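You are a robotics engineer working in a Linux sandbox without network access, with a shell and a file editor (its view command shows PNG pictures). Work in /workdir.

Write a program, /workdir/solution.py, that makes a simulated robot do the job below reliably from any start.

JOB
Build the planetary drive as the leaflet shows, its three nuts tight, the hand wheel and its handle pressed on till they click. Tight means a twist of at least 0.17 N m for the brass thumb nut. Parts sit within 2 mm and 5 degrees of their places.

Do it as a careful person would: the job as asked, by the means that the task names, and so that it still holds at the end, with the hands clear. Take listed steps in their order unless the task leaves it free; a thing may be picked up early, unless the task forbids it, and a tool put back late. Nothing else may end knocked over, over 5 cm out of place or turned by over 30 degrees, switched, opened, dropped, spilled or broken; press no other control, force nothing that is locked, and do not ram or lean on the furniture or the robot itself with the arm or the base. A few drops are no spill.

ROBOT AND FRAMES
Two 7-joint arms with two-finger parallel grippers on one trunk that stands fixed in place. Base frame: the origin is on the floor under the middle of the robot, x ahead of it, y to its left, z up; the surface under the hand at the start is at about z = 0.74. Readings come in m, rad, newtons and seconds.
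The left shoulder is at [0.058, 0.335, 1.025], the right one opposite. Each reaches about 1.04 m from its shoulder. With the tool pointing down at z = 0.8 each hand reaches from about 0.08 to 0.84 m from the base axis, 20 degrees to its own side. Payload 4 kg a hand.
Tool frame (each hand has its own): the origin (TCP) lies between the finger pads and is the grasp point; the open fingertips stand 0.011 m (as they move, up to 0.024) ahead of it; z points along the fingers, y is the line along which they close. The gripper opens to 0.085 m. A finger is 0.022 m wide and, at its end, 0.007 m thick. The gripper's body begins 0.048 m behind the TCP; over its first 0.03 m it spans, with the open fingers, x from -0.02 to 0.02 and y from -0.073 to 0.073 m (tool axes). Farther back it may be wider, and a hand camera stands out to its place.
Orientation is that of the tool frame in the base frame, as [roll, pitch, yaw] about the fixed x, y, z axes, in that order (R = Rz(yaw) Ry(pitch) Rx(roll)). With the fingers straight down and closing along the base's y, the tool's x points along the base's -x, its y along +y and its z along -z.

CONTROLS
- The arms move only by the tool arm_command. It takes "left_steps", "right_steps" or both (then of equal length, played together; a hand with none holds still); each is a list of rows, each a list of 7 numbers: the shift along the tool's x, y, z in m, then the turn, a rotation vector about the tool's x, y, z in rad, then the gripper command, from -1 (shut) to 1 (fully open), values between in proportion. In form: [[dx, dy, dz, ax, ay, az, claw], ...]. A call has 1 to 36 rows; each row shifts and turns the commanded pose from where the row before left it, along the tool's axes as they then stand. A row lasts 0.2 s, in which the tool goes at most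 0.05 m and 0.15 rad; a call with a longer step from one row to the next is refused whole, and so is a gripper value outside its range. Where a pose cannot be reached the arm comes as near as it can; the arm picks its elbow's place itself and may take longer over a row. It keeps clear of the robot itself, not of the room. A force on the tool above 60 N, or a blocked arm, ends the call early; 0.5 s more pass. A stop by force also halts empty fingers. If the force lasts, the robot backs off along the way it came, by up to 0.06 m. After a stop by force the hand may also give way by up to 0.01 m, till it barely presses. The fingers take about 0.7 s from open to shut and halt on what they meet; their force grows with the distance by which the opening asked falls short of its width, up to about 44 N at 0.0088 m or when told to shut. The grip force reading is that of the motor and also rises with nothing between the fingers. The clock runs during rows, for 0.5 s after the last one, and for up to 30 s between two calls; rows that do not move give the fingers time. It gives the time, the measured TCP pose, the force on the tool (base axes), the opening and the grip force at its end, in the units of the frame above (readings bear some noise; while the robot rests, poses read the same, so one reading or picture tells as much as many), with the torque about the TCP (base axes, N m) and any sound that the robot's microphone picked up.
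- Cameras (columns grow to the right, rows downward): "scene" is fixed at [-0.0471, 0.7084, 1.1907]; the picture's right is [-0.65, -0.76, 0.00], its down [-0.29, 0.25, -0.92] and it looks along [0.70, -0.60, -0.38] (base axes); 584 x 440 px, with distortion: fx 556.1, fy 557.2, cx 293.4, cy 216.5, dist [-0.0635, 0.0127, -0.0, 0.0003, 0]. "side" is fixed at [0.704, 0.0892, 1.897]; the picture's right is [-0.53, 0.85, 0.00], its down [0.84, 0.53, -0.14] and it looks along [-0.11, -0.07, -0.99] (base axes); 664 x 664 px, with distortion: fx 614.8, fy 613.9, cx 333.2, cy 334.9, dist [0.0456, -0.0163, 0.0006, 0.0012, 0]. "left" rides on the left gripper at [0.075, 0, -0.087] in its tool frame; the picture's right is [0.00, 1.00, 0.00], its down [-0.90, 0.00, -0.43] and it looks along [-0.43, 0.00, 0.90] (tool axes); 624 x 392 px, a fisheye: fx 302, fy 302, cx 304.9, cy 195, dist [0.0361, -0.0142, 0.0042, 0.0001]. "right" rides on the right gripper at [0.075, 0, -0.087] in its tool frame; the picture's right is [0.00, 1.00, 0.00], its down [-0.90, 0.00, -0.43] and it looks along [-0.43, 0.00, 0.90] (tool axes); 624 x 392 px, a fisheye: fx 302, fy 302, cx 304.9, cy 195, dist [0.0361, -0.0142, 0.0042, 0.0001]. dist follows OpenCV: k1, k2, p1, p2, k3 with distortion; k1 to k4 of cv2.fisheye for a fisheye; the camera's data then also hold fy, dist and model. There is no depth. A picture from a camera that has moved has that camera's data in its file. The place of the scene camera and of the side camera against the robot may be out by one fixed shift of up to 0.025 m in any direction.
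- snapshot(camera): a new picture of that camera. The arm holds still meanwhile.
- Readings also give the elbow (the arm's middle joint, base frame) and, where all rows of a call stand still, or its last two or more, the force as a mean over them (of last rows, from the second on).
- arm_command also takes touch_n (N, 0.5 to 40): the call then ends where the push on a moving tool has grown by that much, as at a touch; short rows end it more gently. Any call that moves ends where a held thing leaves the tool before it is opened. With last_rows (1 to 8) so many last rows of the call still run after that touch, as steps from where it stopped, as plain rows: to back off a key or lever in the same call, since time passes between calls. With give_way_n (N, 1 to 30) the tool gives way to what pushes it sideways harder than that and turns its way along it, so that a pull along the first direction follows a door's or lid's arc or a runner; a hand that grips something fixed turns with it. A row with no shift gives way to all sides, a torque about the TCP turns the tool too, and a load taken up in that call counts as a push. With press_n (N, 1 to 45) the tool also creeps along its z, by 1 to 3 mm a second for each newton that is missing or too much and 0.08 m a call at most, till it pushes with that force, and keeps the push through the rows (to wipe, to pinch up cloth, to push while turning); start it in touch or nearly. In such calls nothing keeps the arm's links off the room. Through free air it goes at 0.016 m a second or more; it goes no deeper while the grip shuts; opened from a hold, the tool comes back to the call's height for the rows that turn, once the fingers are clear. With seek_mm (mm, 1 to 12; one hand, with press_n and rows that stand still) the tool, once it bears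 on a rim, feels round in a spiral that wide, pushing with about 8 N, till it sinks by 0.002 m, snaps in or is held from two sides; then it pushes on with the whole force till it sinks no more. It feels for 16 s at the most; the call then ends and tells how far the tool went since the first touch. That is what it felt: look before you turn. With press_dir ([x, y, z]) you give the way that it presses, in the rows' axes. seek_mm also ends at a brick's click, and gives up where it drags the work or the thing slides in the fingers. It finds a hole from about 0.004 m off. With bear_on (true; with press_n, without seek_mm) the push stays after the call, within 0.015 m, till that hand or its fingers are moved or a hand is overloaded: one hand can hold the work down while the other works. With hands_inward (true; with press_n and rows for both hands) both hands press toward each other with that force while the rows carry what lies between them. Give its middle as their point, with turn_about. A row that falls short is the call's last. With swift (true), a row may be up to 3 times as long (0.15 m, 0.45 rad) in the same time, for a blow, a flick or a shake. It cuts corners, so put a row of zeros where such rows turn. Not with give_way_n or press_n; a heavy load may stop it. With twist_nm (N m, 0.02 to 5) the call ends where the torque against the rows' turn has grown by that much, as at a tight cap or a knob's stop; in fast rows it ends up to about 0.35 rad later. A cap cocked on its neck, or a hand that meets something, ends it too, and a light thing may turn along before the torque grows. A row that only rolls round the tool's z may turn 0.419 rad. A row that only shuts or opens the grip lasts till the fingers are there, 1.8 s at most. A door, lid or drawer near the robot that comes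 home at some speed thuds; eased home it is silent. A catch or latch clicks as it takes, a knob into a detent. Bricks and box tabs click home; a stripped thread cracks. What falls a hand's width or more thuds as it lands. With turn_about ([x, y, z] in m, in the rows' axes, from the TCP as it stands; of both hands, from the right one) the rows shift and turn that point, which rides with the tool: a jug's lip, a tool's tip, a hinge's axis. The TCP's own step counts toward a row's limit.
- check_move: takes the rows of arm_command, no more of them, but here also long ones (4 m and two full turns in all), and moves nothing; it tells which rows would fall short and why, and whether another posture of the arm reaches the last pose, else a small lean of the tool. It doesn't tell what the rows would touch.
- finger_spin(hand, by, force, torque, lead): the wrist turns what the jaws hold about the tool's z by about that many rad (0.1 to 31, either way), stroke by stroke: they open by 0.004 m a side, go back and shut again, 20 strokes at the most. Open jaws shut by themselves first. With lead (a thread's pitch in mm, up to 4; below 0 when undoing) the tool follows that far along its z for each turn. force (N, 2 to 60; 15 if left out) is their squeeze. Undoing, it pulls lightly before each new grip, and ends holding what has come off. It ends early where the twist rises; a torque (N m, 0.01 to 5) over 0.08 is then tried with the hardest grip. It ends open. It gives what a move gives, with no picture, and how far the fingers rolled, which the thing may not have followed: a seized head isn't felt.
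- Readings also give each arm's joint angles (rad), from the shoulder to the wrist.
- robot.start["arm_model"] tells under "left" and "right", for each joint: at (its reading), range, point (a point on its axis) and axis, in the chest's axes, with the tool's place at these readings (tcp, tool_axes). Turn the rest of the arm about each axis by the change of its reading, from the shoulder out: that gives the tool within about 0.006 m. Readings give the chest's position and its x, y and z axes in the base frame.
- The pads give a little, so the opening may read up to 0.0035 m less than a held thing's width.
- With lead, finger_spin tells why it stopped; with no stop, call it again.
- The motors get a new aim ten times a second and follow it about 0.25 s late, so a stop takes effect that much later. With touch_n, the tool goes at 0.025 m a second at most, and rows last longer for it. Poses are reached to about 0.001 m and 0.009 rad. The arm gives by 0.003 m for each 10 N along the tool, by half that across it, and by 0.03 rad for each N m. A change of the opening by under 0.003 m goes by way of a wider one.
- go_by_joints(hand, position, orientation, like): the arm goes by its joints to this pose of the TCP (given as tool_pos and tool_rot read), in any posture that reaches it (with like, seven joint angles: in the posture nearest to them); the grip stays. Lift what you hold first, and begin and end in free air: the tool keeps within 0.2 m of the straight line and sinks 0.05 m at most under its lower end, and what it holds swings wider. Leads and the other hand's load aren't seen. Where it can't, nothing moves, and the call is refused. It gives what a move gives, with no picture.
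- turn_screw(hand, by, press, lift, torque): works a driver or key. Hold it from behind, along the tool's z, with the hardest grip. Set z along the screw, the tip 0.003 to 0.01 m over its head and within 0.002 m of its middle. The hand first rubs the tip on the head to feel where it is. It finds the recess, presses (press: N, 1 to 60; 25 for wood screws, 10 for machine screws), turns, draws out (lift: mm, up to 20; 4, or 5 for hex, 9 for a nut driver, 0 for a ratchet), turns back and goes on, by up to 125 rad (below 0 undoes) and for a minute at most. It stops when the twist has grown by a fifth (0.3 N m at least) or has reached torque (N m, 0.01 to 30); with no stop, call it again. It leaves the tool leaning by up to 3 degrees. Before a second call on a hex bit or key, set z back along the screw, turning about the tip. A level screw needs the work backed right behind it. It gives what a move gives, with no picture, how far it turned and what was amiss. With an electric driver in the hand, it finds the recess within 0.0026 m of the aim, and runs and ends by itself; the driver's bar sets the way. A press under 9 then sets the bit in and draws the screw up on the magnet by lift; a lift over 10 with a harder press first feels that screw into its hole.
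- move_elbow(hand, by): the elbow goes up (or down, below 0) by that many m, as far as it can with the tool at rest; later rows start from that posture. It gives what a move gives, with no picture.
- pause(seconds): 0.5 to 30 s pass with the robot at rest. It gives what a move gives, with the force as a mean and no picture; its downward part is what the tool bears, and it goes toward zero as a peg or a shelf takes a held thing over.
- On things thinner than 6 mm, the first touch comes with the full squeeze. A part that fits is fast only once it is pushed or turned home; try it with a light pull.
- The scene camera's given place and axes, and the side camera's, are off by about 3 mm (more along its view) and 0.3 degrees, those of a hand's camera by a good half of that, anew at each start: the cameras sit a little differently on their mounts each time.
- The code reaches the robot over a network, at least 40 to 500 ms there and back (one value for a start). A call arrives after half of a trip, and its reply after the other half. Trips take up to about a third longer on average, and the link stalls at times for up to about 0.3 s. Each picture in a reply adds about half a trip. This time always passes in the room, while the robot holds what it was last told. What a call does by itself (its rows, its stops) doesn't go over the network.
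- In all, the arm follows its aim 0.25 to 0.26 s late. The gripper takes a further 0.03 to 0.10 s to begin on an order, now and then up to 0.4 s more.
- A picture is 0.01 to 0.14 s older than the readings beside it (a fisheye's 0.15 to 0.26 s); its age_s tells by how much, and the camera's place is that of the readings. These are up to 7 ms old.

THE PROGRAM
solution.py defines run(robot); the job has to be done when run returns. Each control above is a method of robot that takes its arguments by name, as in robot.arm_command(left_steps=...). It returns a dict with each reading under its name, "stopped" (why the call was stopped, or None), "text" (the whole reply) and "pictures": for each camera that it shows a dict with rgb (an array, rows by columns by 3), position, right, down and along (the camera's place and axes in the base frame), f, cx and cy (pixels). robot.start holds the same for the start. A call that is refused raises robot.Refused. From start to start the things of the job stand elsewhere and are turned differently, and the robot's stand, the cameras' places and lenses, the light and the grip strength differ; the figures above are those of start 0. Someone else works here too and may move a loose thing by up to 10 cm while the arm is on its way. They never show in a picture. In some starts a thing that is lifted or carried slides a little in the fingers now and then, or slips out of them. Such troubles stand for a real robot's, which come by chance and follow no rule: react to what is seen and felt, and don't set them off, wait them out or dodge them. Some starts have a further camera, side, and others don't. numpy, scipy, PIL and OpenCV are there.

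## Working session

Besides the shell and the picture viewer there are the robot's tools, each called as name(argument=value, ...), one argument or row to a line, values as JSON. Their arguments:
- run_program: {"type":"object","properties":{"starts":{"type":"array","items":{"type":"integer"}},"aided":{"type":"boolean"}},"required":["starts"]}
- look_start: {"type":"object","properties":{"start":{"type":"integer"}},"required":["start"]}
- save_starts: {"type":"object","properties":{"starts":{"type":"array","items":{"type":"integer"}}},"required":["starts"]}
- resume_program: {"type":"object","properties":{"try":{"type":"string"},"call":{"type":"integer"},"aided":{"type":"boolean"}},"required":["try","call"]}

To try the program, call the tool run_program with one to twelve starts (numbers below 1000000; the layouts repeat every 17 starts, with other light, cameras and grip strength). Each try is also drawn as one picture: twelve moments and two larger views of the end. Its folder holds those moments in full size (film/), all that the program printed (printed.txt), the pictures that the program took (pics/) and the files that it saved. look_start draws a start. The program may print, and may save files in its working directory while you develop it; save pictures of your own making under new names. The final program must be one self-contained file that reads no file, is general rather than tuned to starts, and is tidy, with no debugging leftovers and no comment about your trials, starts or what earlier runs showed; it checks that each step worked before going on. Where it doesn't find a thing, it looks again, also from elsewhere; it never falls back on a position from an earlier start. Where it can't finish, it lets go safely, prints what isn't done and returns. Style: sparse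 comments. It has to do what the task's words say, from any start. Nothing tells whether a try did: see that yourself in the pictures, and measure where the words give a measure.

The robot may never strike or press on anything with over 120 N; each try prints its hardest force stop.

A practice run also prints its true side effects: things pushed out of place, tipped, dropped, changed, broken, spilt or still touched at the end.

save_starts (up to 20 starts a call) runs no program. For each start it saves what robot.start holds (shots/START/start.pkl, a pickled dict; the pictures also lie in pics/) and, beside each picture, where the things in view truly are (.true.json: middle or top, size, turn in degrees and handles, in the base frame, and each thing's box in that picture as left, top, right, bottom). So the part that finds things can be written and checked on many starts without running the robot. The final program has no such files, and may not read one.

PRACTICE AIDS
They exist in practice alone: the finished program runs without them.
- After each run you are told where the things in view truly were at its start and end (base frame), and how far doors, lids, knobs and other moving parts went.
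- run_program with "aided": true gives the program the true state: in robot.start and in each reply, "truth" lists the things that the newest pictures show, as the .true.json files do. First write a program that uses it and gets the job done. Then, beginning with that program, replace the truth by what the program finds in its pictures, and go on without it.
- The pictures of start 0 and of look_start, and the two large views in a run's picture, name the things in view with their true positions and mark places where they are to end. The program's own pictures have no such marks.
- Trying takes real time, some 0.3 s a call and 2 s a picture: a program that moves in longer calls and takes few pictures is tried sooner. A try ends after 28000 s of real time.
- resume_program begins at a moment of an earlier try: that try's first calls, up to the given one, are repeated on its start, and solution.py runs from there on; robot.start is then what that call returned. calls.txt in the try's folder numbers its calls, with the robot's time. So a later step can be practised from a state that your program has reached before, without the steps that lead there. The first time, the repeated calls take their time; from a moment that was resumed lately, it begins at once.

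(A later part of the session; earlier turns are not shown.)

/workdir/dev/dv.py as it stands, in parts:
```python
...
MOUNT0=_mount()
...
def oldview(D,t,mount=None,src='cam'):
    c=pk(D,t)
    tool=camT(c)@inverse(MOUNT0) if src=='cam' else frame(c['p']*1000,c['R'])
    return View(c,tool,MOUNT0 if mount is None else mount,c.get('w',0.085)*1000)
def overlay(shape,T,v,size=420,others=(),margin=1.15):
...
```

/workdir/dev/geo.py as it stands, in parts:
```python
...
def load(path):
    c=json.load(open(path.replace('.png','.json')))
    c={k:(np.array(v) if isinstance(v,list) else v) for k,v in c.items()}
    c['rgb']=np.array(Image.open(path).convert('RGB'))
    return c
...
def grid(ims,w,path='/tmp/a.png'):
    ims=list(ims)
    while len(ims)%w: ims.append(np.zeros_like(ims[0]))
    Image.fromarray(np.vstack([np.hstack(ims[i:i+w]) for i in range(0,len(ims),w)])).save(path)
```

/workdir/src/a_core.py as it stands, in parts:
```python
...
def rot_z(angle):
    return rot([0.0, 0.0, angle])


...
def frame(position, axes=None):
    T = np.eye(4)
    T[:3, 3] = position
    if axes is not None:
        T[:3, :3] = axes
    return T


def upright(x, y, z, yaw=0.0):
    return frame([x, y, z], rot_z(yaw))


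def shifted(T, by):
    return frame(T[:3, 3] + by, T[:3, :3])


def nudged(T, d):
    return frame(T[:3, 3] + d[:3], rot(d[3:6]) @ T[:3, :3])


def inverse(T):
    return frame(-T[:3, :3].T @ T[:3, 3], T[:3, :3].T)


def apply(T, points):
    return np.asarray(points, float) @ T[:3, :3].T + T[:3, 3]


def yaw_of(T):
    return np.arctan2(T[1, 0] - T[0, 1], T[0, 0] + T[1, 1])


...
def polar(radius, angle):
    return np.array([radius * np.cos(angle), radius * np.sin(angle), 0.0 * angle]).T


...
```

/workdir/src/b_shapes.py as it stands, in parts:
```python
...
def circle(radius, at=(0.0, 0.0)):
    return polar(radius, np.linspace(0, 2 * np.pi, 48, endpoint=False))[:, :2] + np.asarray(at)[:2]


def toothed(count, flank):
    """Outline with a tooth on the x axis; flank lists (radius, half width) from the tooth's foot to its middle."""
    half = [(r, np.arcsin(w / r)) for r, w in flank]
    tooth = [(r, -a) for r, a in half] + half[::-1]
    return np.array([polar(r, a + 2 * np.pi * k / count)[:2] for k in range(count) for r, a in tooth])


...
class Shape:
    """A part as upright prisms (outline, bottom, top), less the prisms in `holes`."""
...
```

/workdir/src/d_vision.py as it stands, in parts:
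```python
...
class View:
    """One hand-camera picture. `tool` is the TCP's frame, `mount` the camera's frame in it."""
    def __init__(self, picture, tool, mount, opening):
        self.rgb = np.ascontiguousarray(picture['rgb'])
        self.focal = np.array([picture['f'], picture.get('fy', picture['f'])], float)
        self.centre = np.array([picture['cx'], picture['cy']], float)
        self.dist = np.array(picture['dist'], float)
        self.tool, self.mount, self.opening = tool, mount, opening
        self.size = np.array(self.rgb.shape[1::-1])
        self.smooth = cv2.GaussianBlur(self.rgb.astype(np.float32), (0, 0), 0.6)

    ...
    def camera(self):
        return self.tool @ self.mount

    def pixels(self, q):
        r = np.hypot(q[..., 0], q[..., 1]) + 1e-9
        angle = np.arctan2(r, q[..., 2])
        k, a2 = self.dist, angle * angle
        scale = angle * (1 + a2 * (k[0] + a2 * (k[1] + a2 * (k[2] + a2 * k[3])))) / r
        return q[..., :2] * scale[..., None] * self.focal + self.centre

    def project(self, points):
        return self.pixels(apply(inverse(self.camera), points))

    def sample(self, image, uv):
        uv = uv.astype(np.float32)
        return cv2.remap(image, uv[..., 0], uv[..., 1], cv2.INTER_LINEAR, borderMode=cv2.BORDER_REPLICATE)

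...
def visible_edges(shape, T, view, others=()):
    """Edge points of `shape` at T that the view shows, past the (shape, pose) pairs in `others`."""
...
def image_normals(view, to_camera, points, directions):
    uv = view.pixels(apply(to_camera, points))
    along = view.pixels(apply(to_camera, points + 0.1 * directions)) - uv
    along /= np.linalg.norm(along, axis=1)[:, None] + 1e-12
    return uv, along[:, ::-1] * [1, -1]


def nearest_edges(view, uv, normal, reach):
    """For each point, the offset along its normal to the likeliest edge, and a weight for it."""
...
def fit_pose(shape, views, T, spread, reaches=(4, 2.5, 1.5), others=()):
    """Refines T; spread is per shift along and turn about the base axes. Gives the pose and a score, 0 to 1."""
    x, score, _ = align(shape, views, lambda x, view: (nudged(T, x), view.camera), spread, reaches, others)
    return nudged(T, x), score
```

View /tmp/a.png

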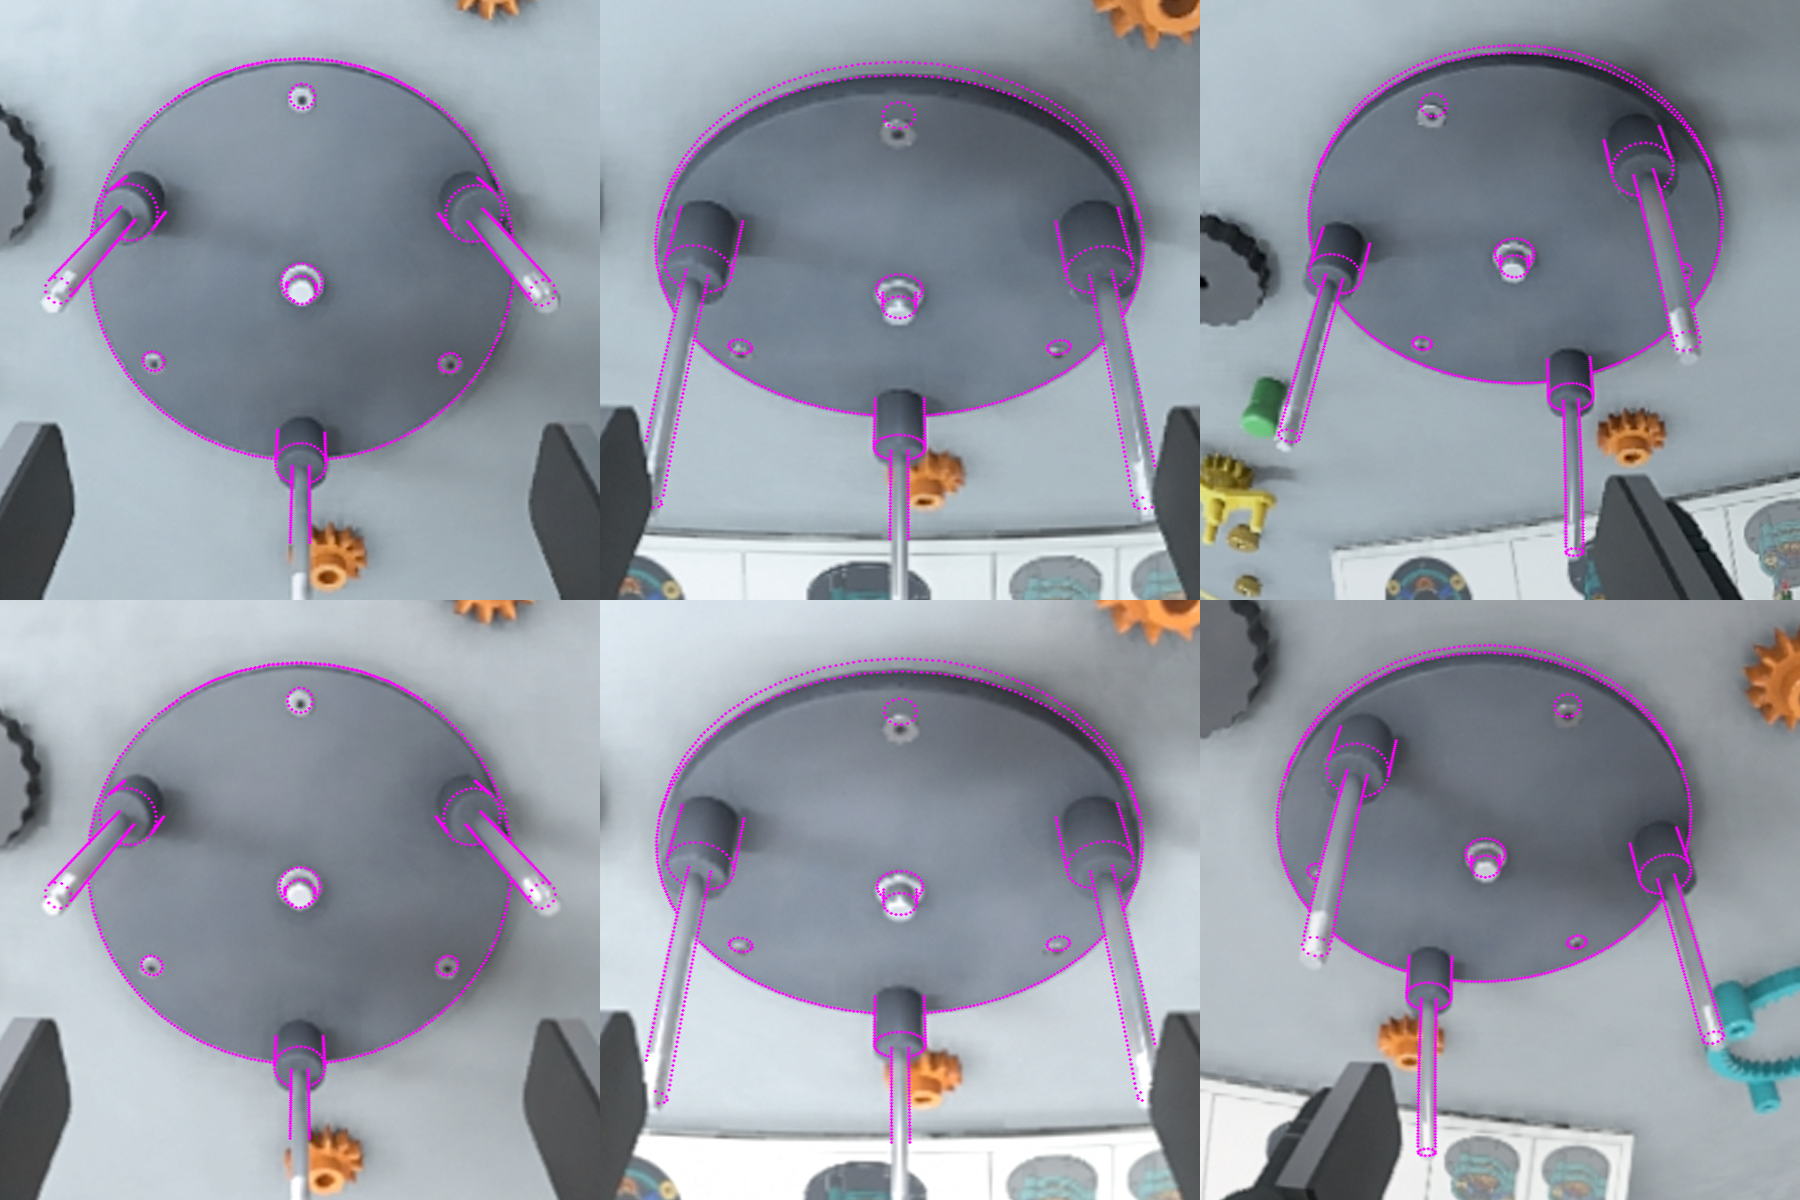

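```bash
cd /workdir; cat > dev/dimfit.py <<'EOF'
exec(open('/workdir/dev/dv.py').read())
def prims(spec):
    so,ho,li=spec
    return list(so)+list(ho)+[(o,z,z) for o,z in li]
def bind(pr,P):
    best=np.full(len(P),1e9); out=np.zeros((len(P),4))
    for k,(o,a,b) in enumerate(pr):
        s=np.roll(o,-1,0)-o; d=P[:,None,:2]-o
        f=np.clip((d*s).sum(2)/(s*s).sum(1),0,1); dist=np.linalg.norm(d-f[...,None]*s,axis=2)
        j=dist.argmin(1); i=np.arange(len(P)); e=dist[i,j]+np.maximum(0,a-P[:,2])+np.maximum(0,P[:,2]-b)
        m=e<best-1e-6; best[m]=e[m]; out[m]=np.c_[np.full(len(P),k),j,f[i,j],(P[:,2]-a)/max(b-a,1e-9)][m]
    return out
def unbind(pr,B):
    P=np.zeros((len(B),3))
    for k,(o,a,b) in enumerate(pr):
        m=B[:,0]==k; j=B[m,1].astype(int); f=B[m,2][:,None]
        P[m,:2]=o[j]*(1-f)+o[(j+1)%len(o)]*f; P[m,2]=a+(b-a)*B[m,3]
    return P
def dimfit(make,dims,views,place,spread,reaches=(6,5,4,3,3,2,2,1.5,1.5,1.5),dsig=1.0,spacing=1.0):
    names=list(dims); d0=np.array([dims[k] for k in names],float); nd=len(d0)
    sp=np.r_[np.full(nd,dsig),spread]; x=np.zeros(len(sp)); free=np.flatnonzero(sp)
    mk=lambda x:make(**dict(zip(names,d0+x[:nd])))
    def tc(x,v):
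        a,b=place(x[nd:],v); return inverse(b)@a
    for reach in reaches:
        spec=mk(x); sh=Shape(*spec,spacing=spacing); pr=prims(spec); J=[];E=[];W=[]
        prs={}
        for i in free:
            if i<nd:
                s=np.zeros(len(x)); s[i]=1e-3*sp[i]; prs[i]=prims(mk(x+s))
        for v in views:
            P,D=visible_edges(sh,v.camera@tc(x,v),v)
            if len(P)<5: continue
            B=bind(pr,P); P0=unbind(pr,B)
            uv,n=image_normals(v,tc(x,v),P,D); e,w=nearest_edges(v,uv,n,reach); cols=[]
            for i in free:
                s=np.zeros(len(x)); s[i]=1e-3*sp[i]
                Q=P+unbind(prs[i],B)-P0 if i<nd else P
                cols.append(((v.pixels(apply(tc(x+s,v),Q))-uv)*n).sum(1)*1e3)
            J.append(np.array(cols).T);E.append(e);W.append(w)
        J=np.vstack(J);E=np.concatenate(E);W=np.concatenate(W); st=np.zeros(len(free))
        for _ in range(6):
            w=W/(1+((E-J@st)/(0.35*reach))**2); H=(J.T*w)@J+np.eye(len(free))
            st=np.linalg.solve(H,(J.T*w)@E-x[free]/sp[free])
        x[free]+=st*sp[free]
    sd=np.sqrt(np.diag(np.linalg.inv(H)))*sp[free]
    print('  '.join(f'{k}={d0[i]+x[i]:.2f}({sd[i]:.2f})' for i,k in enumerate(names)),' score %.2f'%np.mean(W*np.exp(-((E-J@st)/0.8)**2)))
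    return Shape(*mk(x),spacing=spacing),x[nd:]
EOF
cat > /tmp/v.py <<'EOF'
exec(open('/workdir/dev/dimfit.py').read())
def base(R,t,rs,zs,rstub,zstub,SC,rsp,zsp,rst,zst,rsc,SS):
    studs=[polar(SC,a) for a in SPOKES]
    return ([(circle(R),0,t),(circle(rs),t,zs),(circle(rstub),zs,zstub)]+[(circle(rsp,s),t,zsp) for s in studs]+[(circle(rst,s),zsp,zst) for s in studs],[],[(circle(rsc,polar(SS,a+np.pi)),t) for a in SPOKES])
dims=dict(R=73,t=8,rs=7,zs=10,rstub=4.9,zstub=17,SC=61,rsp=8.5,zsp=29,rst=3,zst=96,rsc=3.7,SS=61)
for src in('tool','cam'):
    V=[]
    for j,side in enumerate(('left','right')):
        for k in range(8):
            v=oldview('005',f'cal{side}{k}',src=src); v.j=j; V.append(v)
    T0=upright(661.7,39.7,740,0.0)
    sh,x=dimfit(base,dims,V,lambda x,v:(nudged(T0,x),v.tool@nudged(MOUNT0,x[6+6*v.j:])),[5,5,0.1,0,0,.1]+[1,1,1,.002,.002,.002]*2,spacing=1.5)
    print(src,np.round(x[:3],2),np.round(x[5],4),np.round(x[6:].reshape(2,6)*[1,1,1,1e3,1e3,1e3],2))
    T=nudged(T0,x); res=[]
    for v in V:
        v.mount=nudged(MOUNT0,x[6+6*v.j:])
        Tk,s=fit_pose(sh,[v],T,[3,3,3,0,0,.02],(2,1.5)); res.append([*(Tk[:3,3]-T[:3,3]),(yaw_of(Tk)-yaw_of(T))*1000,s])
    print(np.round(np.array(res).T,2),np.std(res,0))
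pickle.dump([nudged(MOUNT0,x[6:]),nudged(MOUNT0,x[12:])],open('dev/mount0.pkl','wb'))
grid([overlay(sh,T,V[k],600) for k in (0,6,15)],3)
EOF
python3 /tmp/v.py
```

```text
R=73.83(0.05)  t=7.64(0.11)  rs=7.03(0.05)  zs=8.78(0.16)  rstub=4.04(0.05)  zstub=16.34(0.17)  SC=61.95(0.04)  rsp=8.82(0.02)  zsp=30.34(0.11)  rst=2.76(0.01)  zst=93.94(0.13)  rsc=2.30(0.05)  SS=63.48(0.08)  score 0.64
tool [ 3.23  0.52 -0.06] 0.0009 [[-0.78  0.26  0.11 -1.91 -6.39 -1.34]
 [-1.33 -0.61  0.12 -3.96 -5.95 -2.81]]
[[-0.07 -0.24  0.11 -0.02  0.05  0.21 -0.03  0.09 -0.02 -0.18 -0.04  0.07
  -0.08 -0.18  0.22  0.22]
 [ 0.11 -0.14 -0.07 -0.15 -0.03 -0.31  0.11 -0.04  0.15 -0.16  0.12 -0.23
   0.03 -0.17  0.15 -0.04]
 [ 0.05  0.04 -0.06  0.04  0.05 -0.14 -0.15 -0.23  0.05  0.03  0.5  -0.02
   0.12 -0.23 -0.12 -0.32]
 [ 2.48  0.18  1.8   3.43 -4.7  -1.52 -1.29  0.38  2.01  5.17  1.33 -4.29
  -5.32 -1.68 -0.54 -1.  ]
 [ 0.65  0.71  0.7   0.7   0.65  0.64  0.69  0.65  0.63  0.66  0.59  0.7
   0.65  0.62  0.69  0.62]] [0.13795825 0.13965931 0.18385539 2.84985526 0.03469534]
R=73.84(0.05)  t=7.99(0.10)  rs=7.03(0.05)  zs=8.95(0.16)  rstub=4.08(0.05)  zstub=16.50(0.17)  SC=62.07(0.04)  rsp=8.82(0.02)  zsp=30.47(0.11)  rst=2.75(0.01)  zst=94.23(0.13)  rsc=1.21(0.05)  SS=62.06(0.08)  score 0.62
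cam [ 2.72  0.42 -0.05] -0.0007 [[-0.6   0.09 -0.27 -2.8  -7.07  0.55]
 [-0.88 -0.29 -0.39 -2.84 -6.42 -2.72]]
[[ 0.32 -0.55 -0.23 -0.16 -0.11 -0.32  0.09  0.04  0.11 -0.16  0.17  0.19
  -0.11  0.17  0.32  0.41]
 [ 0.49 -0.13  0.2   0.22  0.3  -0.18  0.18 -0.02  0.04 -0.22  0.07 -0.25
  -0.07 -0.14 -0.07  0.02]
 [ 0.01  0.55  0.13  0.37  0.25  0.05 -0.17 -0.18  0.39  0.02  0.58  0.13
  -0.2  -0.1  -0.46 -0.53]
 [ 0.55  0.    1.11  0.33 -6.52 -2.29 -1.91 -0.54  1.99  6.35  1.72 -2.2
  -2.93 -0.62 -1.   -0.36]
 [ 0.65  0.7   0.69  0.7   0.65  0.64  0.7   0.66  0.61  0.67  0.6   0.71
   0.65  0.63  0.71  0.63]] [0.25323772 0.19866923 0.3148577  2.65897667 0.03431041]
```

View /tmp/a.png

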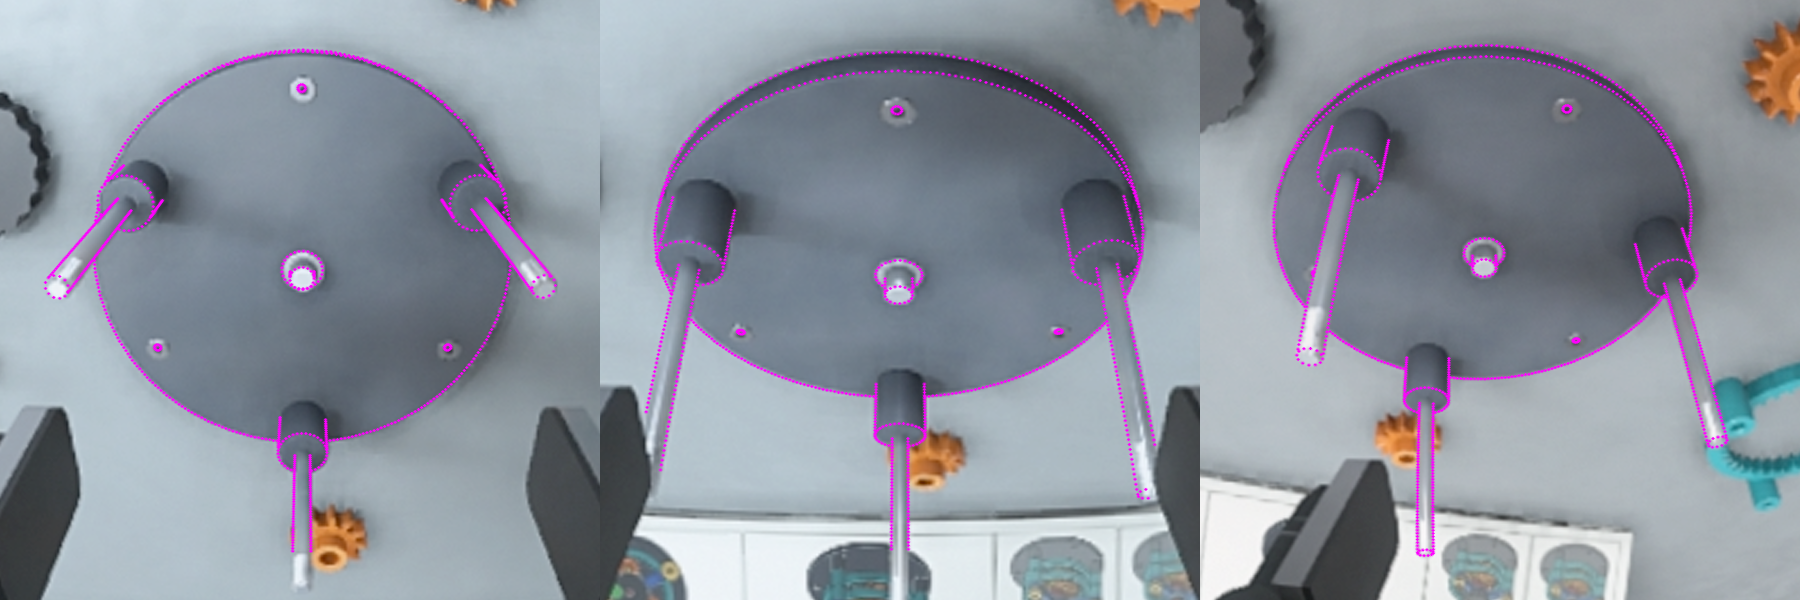

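```bash
cd /workdir; cat >> src/d_vision.py <<'EOF'
def edge_field(view):
    """Per pixel, the doubled angle of the edge's normal as a vector of length 0 (flat) to 1."""
    if view.field is None:
        gx, gy = (cv2.Sobel(view.smooth, cv2.CV_32F, *d) / 8 for d in ((1, 0), (0, 1)))
        xx, yy, xy = (gx * gx).sum(2), (gy * gy).sum(2), (gx * gy).sum(2)
        total = xx + yy
        floor = 25 + 0.5 * cv2.GaussianBlur(total, (0, 0), 2.0)
        view.field = cv2.GaussianBlur(np.dstack([xx - yy, 2 * xy]) / (total + floor)[..., None], (0, 0), 0.7)
    return view.field


def search(shape, views, T, radius, turns=(0.0,), others=(), axes=np.eye(3)[:2]):
    """Tries T at each of `turns` about its own axis, shifted along two axes. Gives the best pose and its support."""
    step = 1.4 * min(np.linalg.norm(v.camera[:3, 3] - T[:3, 3]) / v.focal[0] for v in views)
    line = np.arange(-np.ceil(radius / step), np.ceil(radius / step) + 1) * step
    shifts = np.stack(np.meshgrid(line, line), -1).reshape(-1, 2)
    shifts = shifts[np.linalg.norm(shifts, axis=1) <= radius + step / 2]
    best = (T, -1.0)
    for turn in turns:
        pose = T @ upright(0, 0, 0, turn)
        total, count = np.zeros(len(shifts)), 0
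        for view in views:
            points, directions = visible_edges(shape, pose, view, others)
            every = len(points) // 300 + 1
            points, directions = points[::every], directions[::every]
            if len(points) < 5:
                continue
            uv, normal = image_normals(view, inverse(view.camera) @ pose, points, directions)
            moves = np.array([view.project(apply(pose, points) + a) - uv for a in axes])
            field = view.sample(edge_field(view), uv + np.tensordot(shifts, moves, 1))
            total += field[..., 0] @ (normal[:, 0] ** 2 - normal[:, 1] ** 2) + field[..., 1] @ (2 * normal.prod(1))
            count += len(points)
        i = np.argmax(total)
        if count and total[i] / count > best[1]:
            best = shifted(pose, shifts[i] @ axes), total[i] / count
    return best


EOF
sed -i 's/^        self.smooth = cv2.GaussianBlur(self.rgb.astype(np.float32), (0, 0), 0.6)/&\n        self.field = None/' src/d_vision.py
cat > /tmp/v.py <<'EOF'
exec(open('/workdir/dev/dimfit.py').read())
ML,MR=pickle.load(open('dev/mount0.pkl','rb'))
def gear(r0,w0,w1,w2,r3): return toothed(12,[(r0,w0),(14,w1),(15.6,w2),(r3,0.3)])
G=dict(r0=11.7,w0=1.9,w1=1.6,w2=1.0,r3=17)
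def car(p0,p1,rh,aw,pr,top,ctop,rc,PC):
    s=[(circle(rh),p0,p1),(circle(rc),p1,ctop)]
    for a in SPOKES:
        at=polar(PC,a); s+=[(bar(0,PC,aw,a),p0,p1),(circle(aw,at),p0,p1),(circle(pr,at),p1,top)]
    return s
M={
'planet':(lambda zb,zg,rh,zt,rb,**g:([(gear(**g),zb,zg),(circle(rh),zg,zt)],[(circle(rb),zb,zt)],[]),dict(zb=0.5,zg=10,rh=8,zt=18,rb=4.2,**G),(550.5,-172.7),TOOTH),
'sun':(lambda zb,zg,rh,zh,r1,z1,r2,z2,**g:([(gear(**g),zb,zg),(circle(rh),zg,zh),(circle(r1),zh,z1),(circle(r2),z1,z2)],[],[]),dict(zb=0.5,zg=10,rh=10,zh=25,r1=5,z1=40,r2=4,z2=51,**G),(634,-249.9),TOOTH),
'suncar':(lambda zg,rn,**k:([(GEAR,0.5,zg),(circle(rn),zg,k['p0'])]+car(**k),[],[]),dict(zg=10,rn=10,p0=20,p1=25,rh=12,aw=7.5,pr=4,top=42,ctop=39,rc=5,PC=30),(755.9,-187),THIRD),
'pulcar':(lambda rp,**k:([(circle(rp),0,k['p0'])]+car(**k),[],[]),dict(rp=19,p0=14,p1=19,rh=12,aw=7.5,pr=4,top=36,ctop=33,rc=5,PC=30),(520.9,454.2),THIRD),
'nut':(lambda rc,zc,r,h,rb:([(circle(rc),0,zc),(circle(r),zc,h)],[(circle(rb),0,h)],[]),dict(rc=8,zc=5,r=11.6,h=15,rb=3.5),(437.4,-50.4),0.01),
'wheel':(lambda r,h,rp,xp,zp,rb:([(circle(r),0,h),(circle(rp,(xp,0)),h,zp)],[(circle(rb),0,h)],[]),dict(r=26.3,h=12,rp=4,xp=17,zp=28,rb=4.2),(621.9,-76.2),2*np.pi),
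'handle':(lambda r,z,rh,h:([(circle(r),0,z),(circle(rh),z,h)],[],[]),dict(r=8,z=18,rh=9.5,h=27),(700.4,-104.3),0.01),
'bear':(lambda r,h,rb,ra,rc:([(circle(r),0,h)],[(circle(rb),0,h)],[(circle(ra),h),(circle(rc),h)]),dict(r=13,h=8,rb=5,ra=11,rc=7),(509,-32),0.01),
'ring':(lambda R,h,rl,hl,rb,ri,ro,wi,wo,SC:([(circle(R),0,h)]+[(circle(rl,polar(SC,a)),0,hl) for a in SPOKES],[(toothed(36,[(ri,wi),(ro,wo)]),0,h)]+[(circle(rb,polar(SC,a)),0,hl) for a in SPOKES],[]),dict(R=53.5,h=10,rl=9,hl=25,rb=3.5,ri=42.7,ro=48,wi=3.3,wo=1.8,SC=62),(527,207),THIRD),
'bridge':(lambda R,h,aw,ah,b0,b1,bw,bh,re,rp,zp,rc,rb,SC:([(circle(R),0,h)]+[(bar(0,SC,aw,a),0,ah) for a in SPOKES]+[(bar(b0,b1,bw,a),ah,bh) for a in SPOKES]+[(circle(re,polar(SC,a)),0,ah) for a in SPOKES],[(circle(rp),zp,h),(circle(rc),0,zp)]+[(circle(rb,polar(SC,a)),0,ah) for a in SPOKES],[]),dict(R=17.5,h=7,aw=7,ah=6,b0=20,b1=42,bw=5,bh=13,re=9,rp=13.2,zp=3,rc=6,rb=3.5,SC=62),(673,442),THIRD),
}
ims=[]
for n in sys.argv[1:] or M:
    make,dims,xy,per=M[n]; left=n in('pulcar','ring','bridge'); mh,mv=(ML,MR) if left else (MR,ML)
    sh=Shape(*make(**dims))
    VT=[oldview('003',n+s,mh) for s in('_top','_obl')]
    TA,su=search(sh,VT,upright(*xy,740),6,np.arange(0,per,0.04))
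    TA,sc=fit_pose(sh,VT,TA,[2,2,0,0,0,.05])
    g0=oldview('005',n+'_g0',mh,'tool'); g1=oldview('005',n+'_g1',mh,'tool')
    VH=[] if n=='bear' else [g1]
    for k in range(0 if n=='bear' else 3):
        c=pk('005',f'{n}_s{k}'); H=frame(c['op']*1000,c['oR']); cam=frame(c['p']*1000,c['R'])@mv
        VH.append(View(c,H,inverse(H)@cam,c['ow']*1000))
    TB,su2=search(sh,[g0],TA,5,np.arange(-.25,.25,.03) if per>0.1 else [0]); TB,_=fit_pose(sh,[g0],TB,[2,2,0,0,0,.05]); TB=inverse(g0.tool)@TB
    V=VT+[g0]+VH
    for i,v in enumerate(V): v.i=i
    def place(x,v):
        d=x[12+3*v.i:15+3*v.i]
        return (nudged(TA,x) if v.i<2 else v.tool@nudged(TB,x[6:])), shifted(v.camera,d)
    print(n,'support %.2f %.2f'%(su,su2),np.round(TA[:2,3],1),round(np.degrees(yaw_of(TA)),1))
    sh,x=dimfit(make,dims,V,place,[1,1,0,0,0,.03]+[1,1,.5,.02,.02,.05]+[.25]*(3*len(V)),(5,4,3,3,2,2,1.5,1.5),dsig=0.7)
    print('   in hand',np.round(nudged(TB,x[6:])[:3,3],2),np.round(x[9:12],3))
    for v in ([V[0],V[1],V[2],V[2]] if n=='bear' else [V[0],V[1],V[3],V[4]]):
        a,b=place(x,v); ims.append(overlay(sh,v.camera@inverse(b)@a,v,240))
grid(ims,8)
EOF
python3 /tmp/v.py
```

```text
planet support 0.43 0.32 [ 552.2 -172.7] 28.9
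zb=0.19(0.27)  zg=10.24(0.27)  rh=7.61(0.05)  zt=18.28(0.28)  rb=4.27(0.04)  r0=12.03(0.05)  w0=1.05(0.09)  w1=0.87(0.05)  w2=0.73(0.04)  r3=17.12(0.05)  score 0.56
   in hand [-2.26 -0.42 35.25] [ 0.022 -0.002  0.017]
sun support 0.34 0.32 [ 635.5 -250. ] 5.3
zb=0.62(0.24)  zg=10.24(0.24)  rh=9.76(0.04)  zh=24.30(0.24)  r1=4.71(0.05)  z1=41.24(0.30)  r2=4.01(0.07)  z2=49.26(0.27)  r0=11.97(0.05)  w0=1.96(0.07)  w1=1.73(0.05)  w2=0.88(0.06)  r3=17.00(0.04)  score 0.53
   in hand [-1.23  0.42 56.98] [-0.012 -0.001  0.001]
suncar support 0.42 0.40 [ 760.  -186.8] 71.4
zg=10.29(0.08)  rn=9.98(0.12)  p0=20.31(0.07)  p1=25.06(0.07)  rh=13.08(0.05)  aw=8.00(0.02)  pr=3.89(0.03)  top=41.53(0.10)  ctop=38.45(0.16)  rc=4.57(0.06)  PC=29.99(0.04)  score 0.59
   in hand [-5.54  0.07 56.18] [ 0.004 -0.006  0.006]
pulcar support 0.31 0.32 [522.3 454. ] 80.8
rp=19.76(0.04)  p0=13.93(0.07)  p1=18.73(0.07)  rh=12.92(0.08)  aw=7.95(0.02)  pr=3.93(0.03)  top=35.29(0.11)  ctop=32.49(0.22)  rc=4.26(0.06)  PC=29.85(0.05)  score 0.58
   in hand [-1.79 -0.45 48.83] [ 0.003 -0.002  0.01 ]
nut support 0.53 0.52 [439.4 -50.2] 0.1
rc=8.06(0.04)  zc=4.92(0.08)  r=11.51(0.03)  h=14.62(0.19)  rb=3.58(0.05)  score 0.58
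   in hand [-2.81  0.14 31.31] [ 0.007 -0.01   0.003]
wheel support 0.38 0.31 [623.8 -76.2] -90.3
r=26.73(0.03)  h=11.58(0.08)  rp=3.78(0.05)  xp=17.37(0.13)  zp=26.48(0.26)  rb=4.03(0.05)  score 0.43
   in hand [-1.29  0.16 25.62] [-0.014 -0.006 -0.062]
handle support 0.44 0.26 [ 702.8 -103.7] 0.1
r=7.90(0.04)  z=18.55(0.31)  rh=9.09(0.05)  h=28.00(0.25)  score 0.42
   in hand [-3.08  0.45 38.08] [-0.01   0.002  0.005]
bear support 0.56 0.52 [508.1 -31.8] 0.0
r=12.92(0.05)  h=7.47(0.20)  rb=5.20(0.06)  ra=10.92(0.05)  rc=6.93(0.05)  score 0.76
   in hand [ 0.06  0.1  27.86] [ 0.001 -0.015  0.001]
ring support 0.20 0.23 [527.1 206.2] 80.8
R=55.01(0.05)  h=9.85(0.04)  rl=9.76(0.04)  hl=22.69(0.07)  rb=3.47(0.09)  ri=43.28(0.06)  ro=47.70(0.04)  wi=3.24(0.04)  wo=2.88(0.04)  SC=62.07(0.07)  score 0.56
   in hand [ -0.33 -62.3   35.99] [ 0.002 -0.001  0.019]
bridge support 0.41 0.41 [675.1 441.4] 63.5
R=18.72(0.04)  h=6.96(0.08)  aw=6.85(0.02)  ah=6.82(0.05)  b0=20.40(0.08)  b1=43.26(0.12)  bw=4.57(0.04)  bh=12.70(0.07)  re=9.86(0.03)  rp=13.87(0.06)  zp=2.44(0.14)  rc=6.72(0.04)  rb=3.73(0.05)  SC=62.07(0.07)  score 0.68
   in hand [-31.6   -0.43  31.49] [-0.001 -0.002 -0.013]
```

View /tmp/a.png

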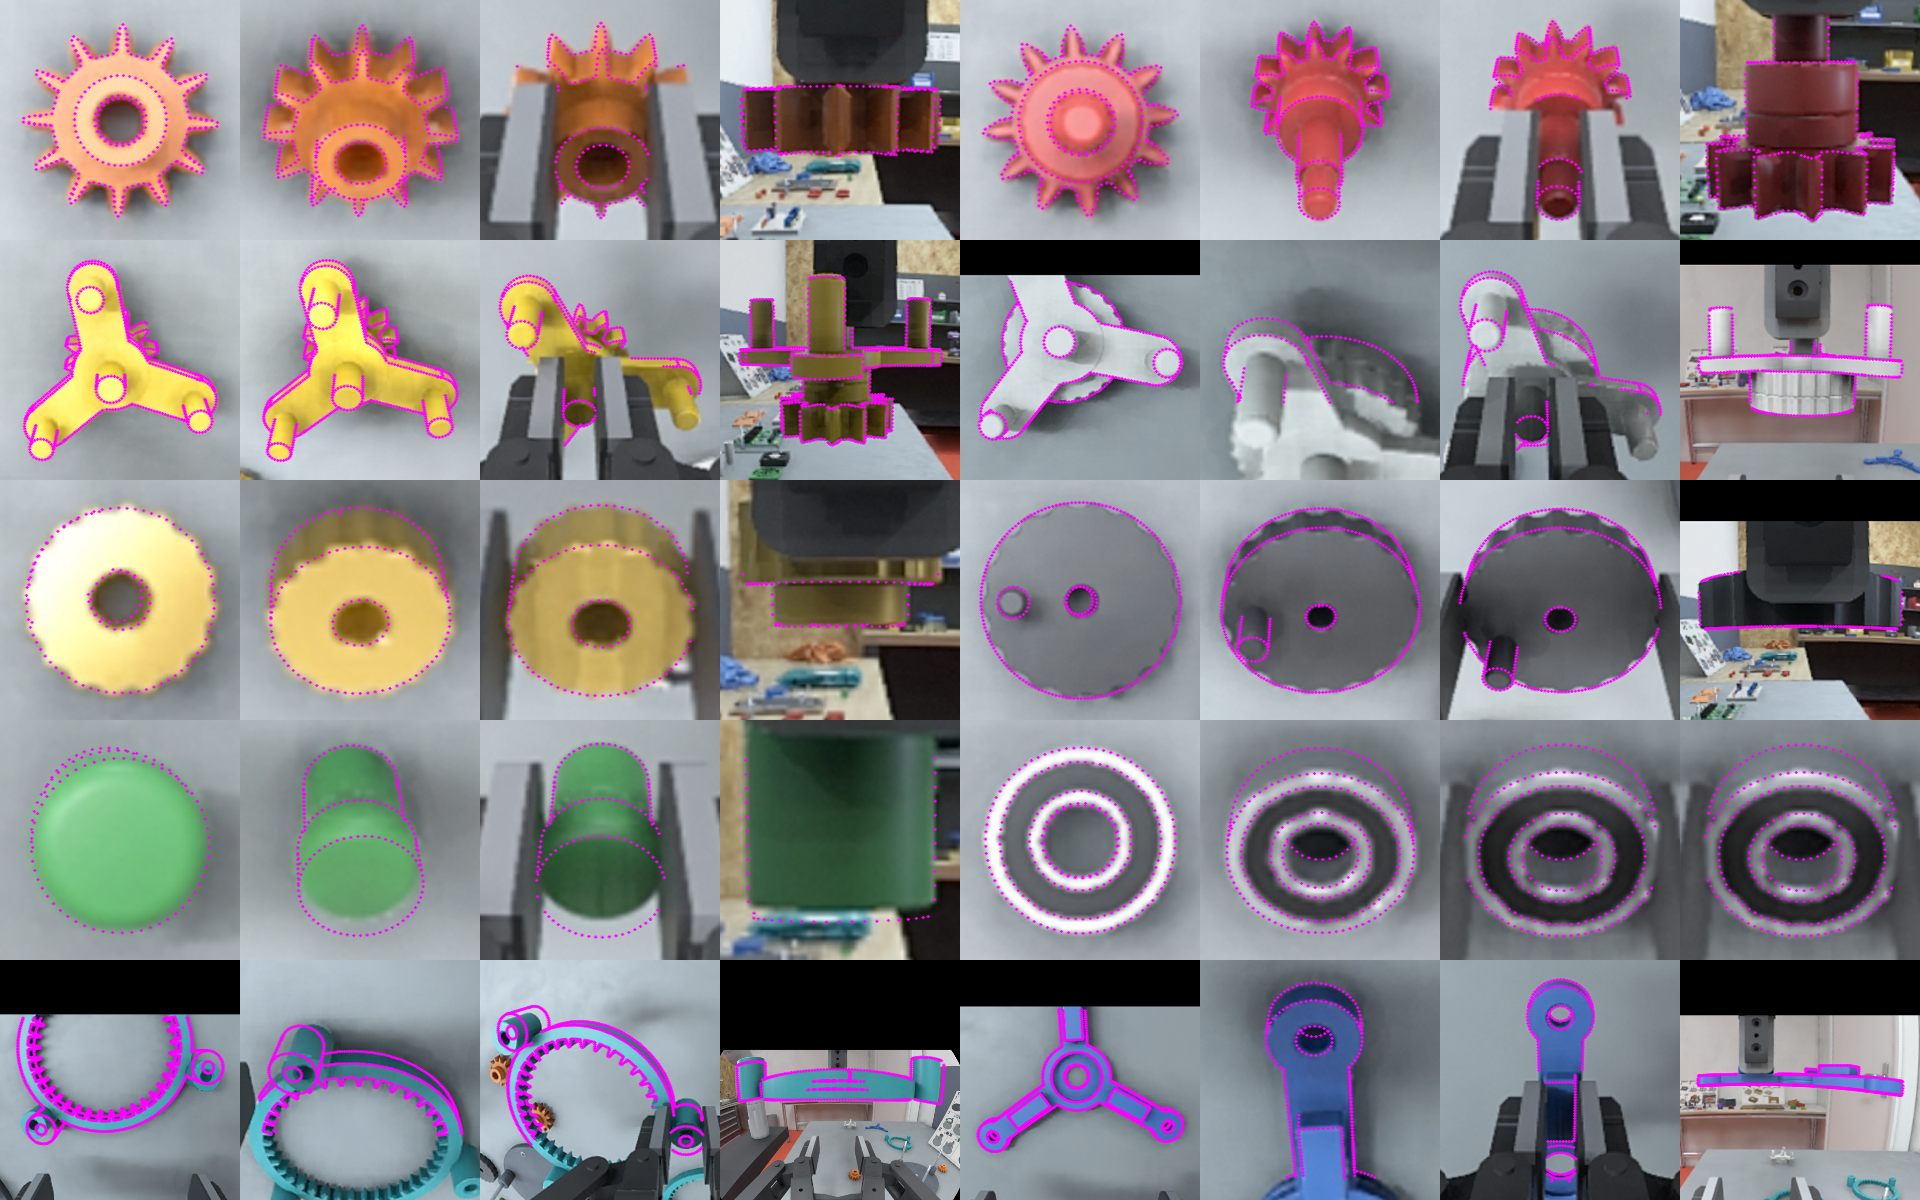

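```bash
cd /workdir; python3 - <<'EOF'
s=open('/tmp/v.py').read()
s=s.replace("wi,wo,SC:(","wi,wo,SC,ph:(").replace("(toothed(36,[(ri,wi),(ro,wo)]),0,h)","(toothed(36,[(ri,wi),(ro,wo)])@rot_z(np.radians(ph))[:2,:2].T,0,h)")
s=s.replace("dict(R=53.5,h=10,rl=9,hl=25,rb=3.5,ri=42.7,ro=48,wi=3.3,wo=1.8,SC=62)","dict(R=55,h=10,rl=9.8,hl=24.5,rb=3.5,ri=43,ro=48,wi=3.3,wo=2.3,SC=62,ph=5)")
s=s.replace("lambda r,z,rh,h:([(circle(r),0,z),(circle(rh),z,h)],[],[]),dict(r=8,z=18,rh=9.5,h=27)","lambda r,z,rh,h:([(circle(r),0,z),(circle(rh),z,h)],[],[]),dict(r=8,z=18,rh=9.3,h=24)")
s=s.replace("v,240))","v,480))").replace("grid(ims,8)","grid(ims,4)")
open('dev/fitdims.py','w').write(s)
EOF
python3 dev/fitdims.py ring handle
```

```text
ring support 0.33 0.40 [527.8 206.4] 75.5
R=55.00(0.04)  h=9.93(0.03)  rl=8.92(0.02)  hl=24.48(0.05)  rb=3.33(0.05)  ri=43.28(0.06)  ro=47.71(0.04)  wi=3.25(0.04)  wo=2.92(0.04)  SC=61.93(0.05)  ph=5.00(0.04)  score 0.67
   in hand [ -0.45 -62.21  35.94] [ 0.    -0.001  0.007]
handle support 0.56 0.36 [ 702.7 -103.8] 0.0
r=7.84(0.04)  z=18.00(0.30)  rh=9.25(0.05)  h=23.60(0.21)  score 0.54
   in hand [-3.09  0.82 37.84] [-0.021 -0.006 -0.009]
```

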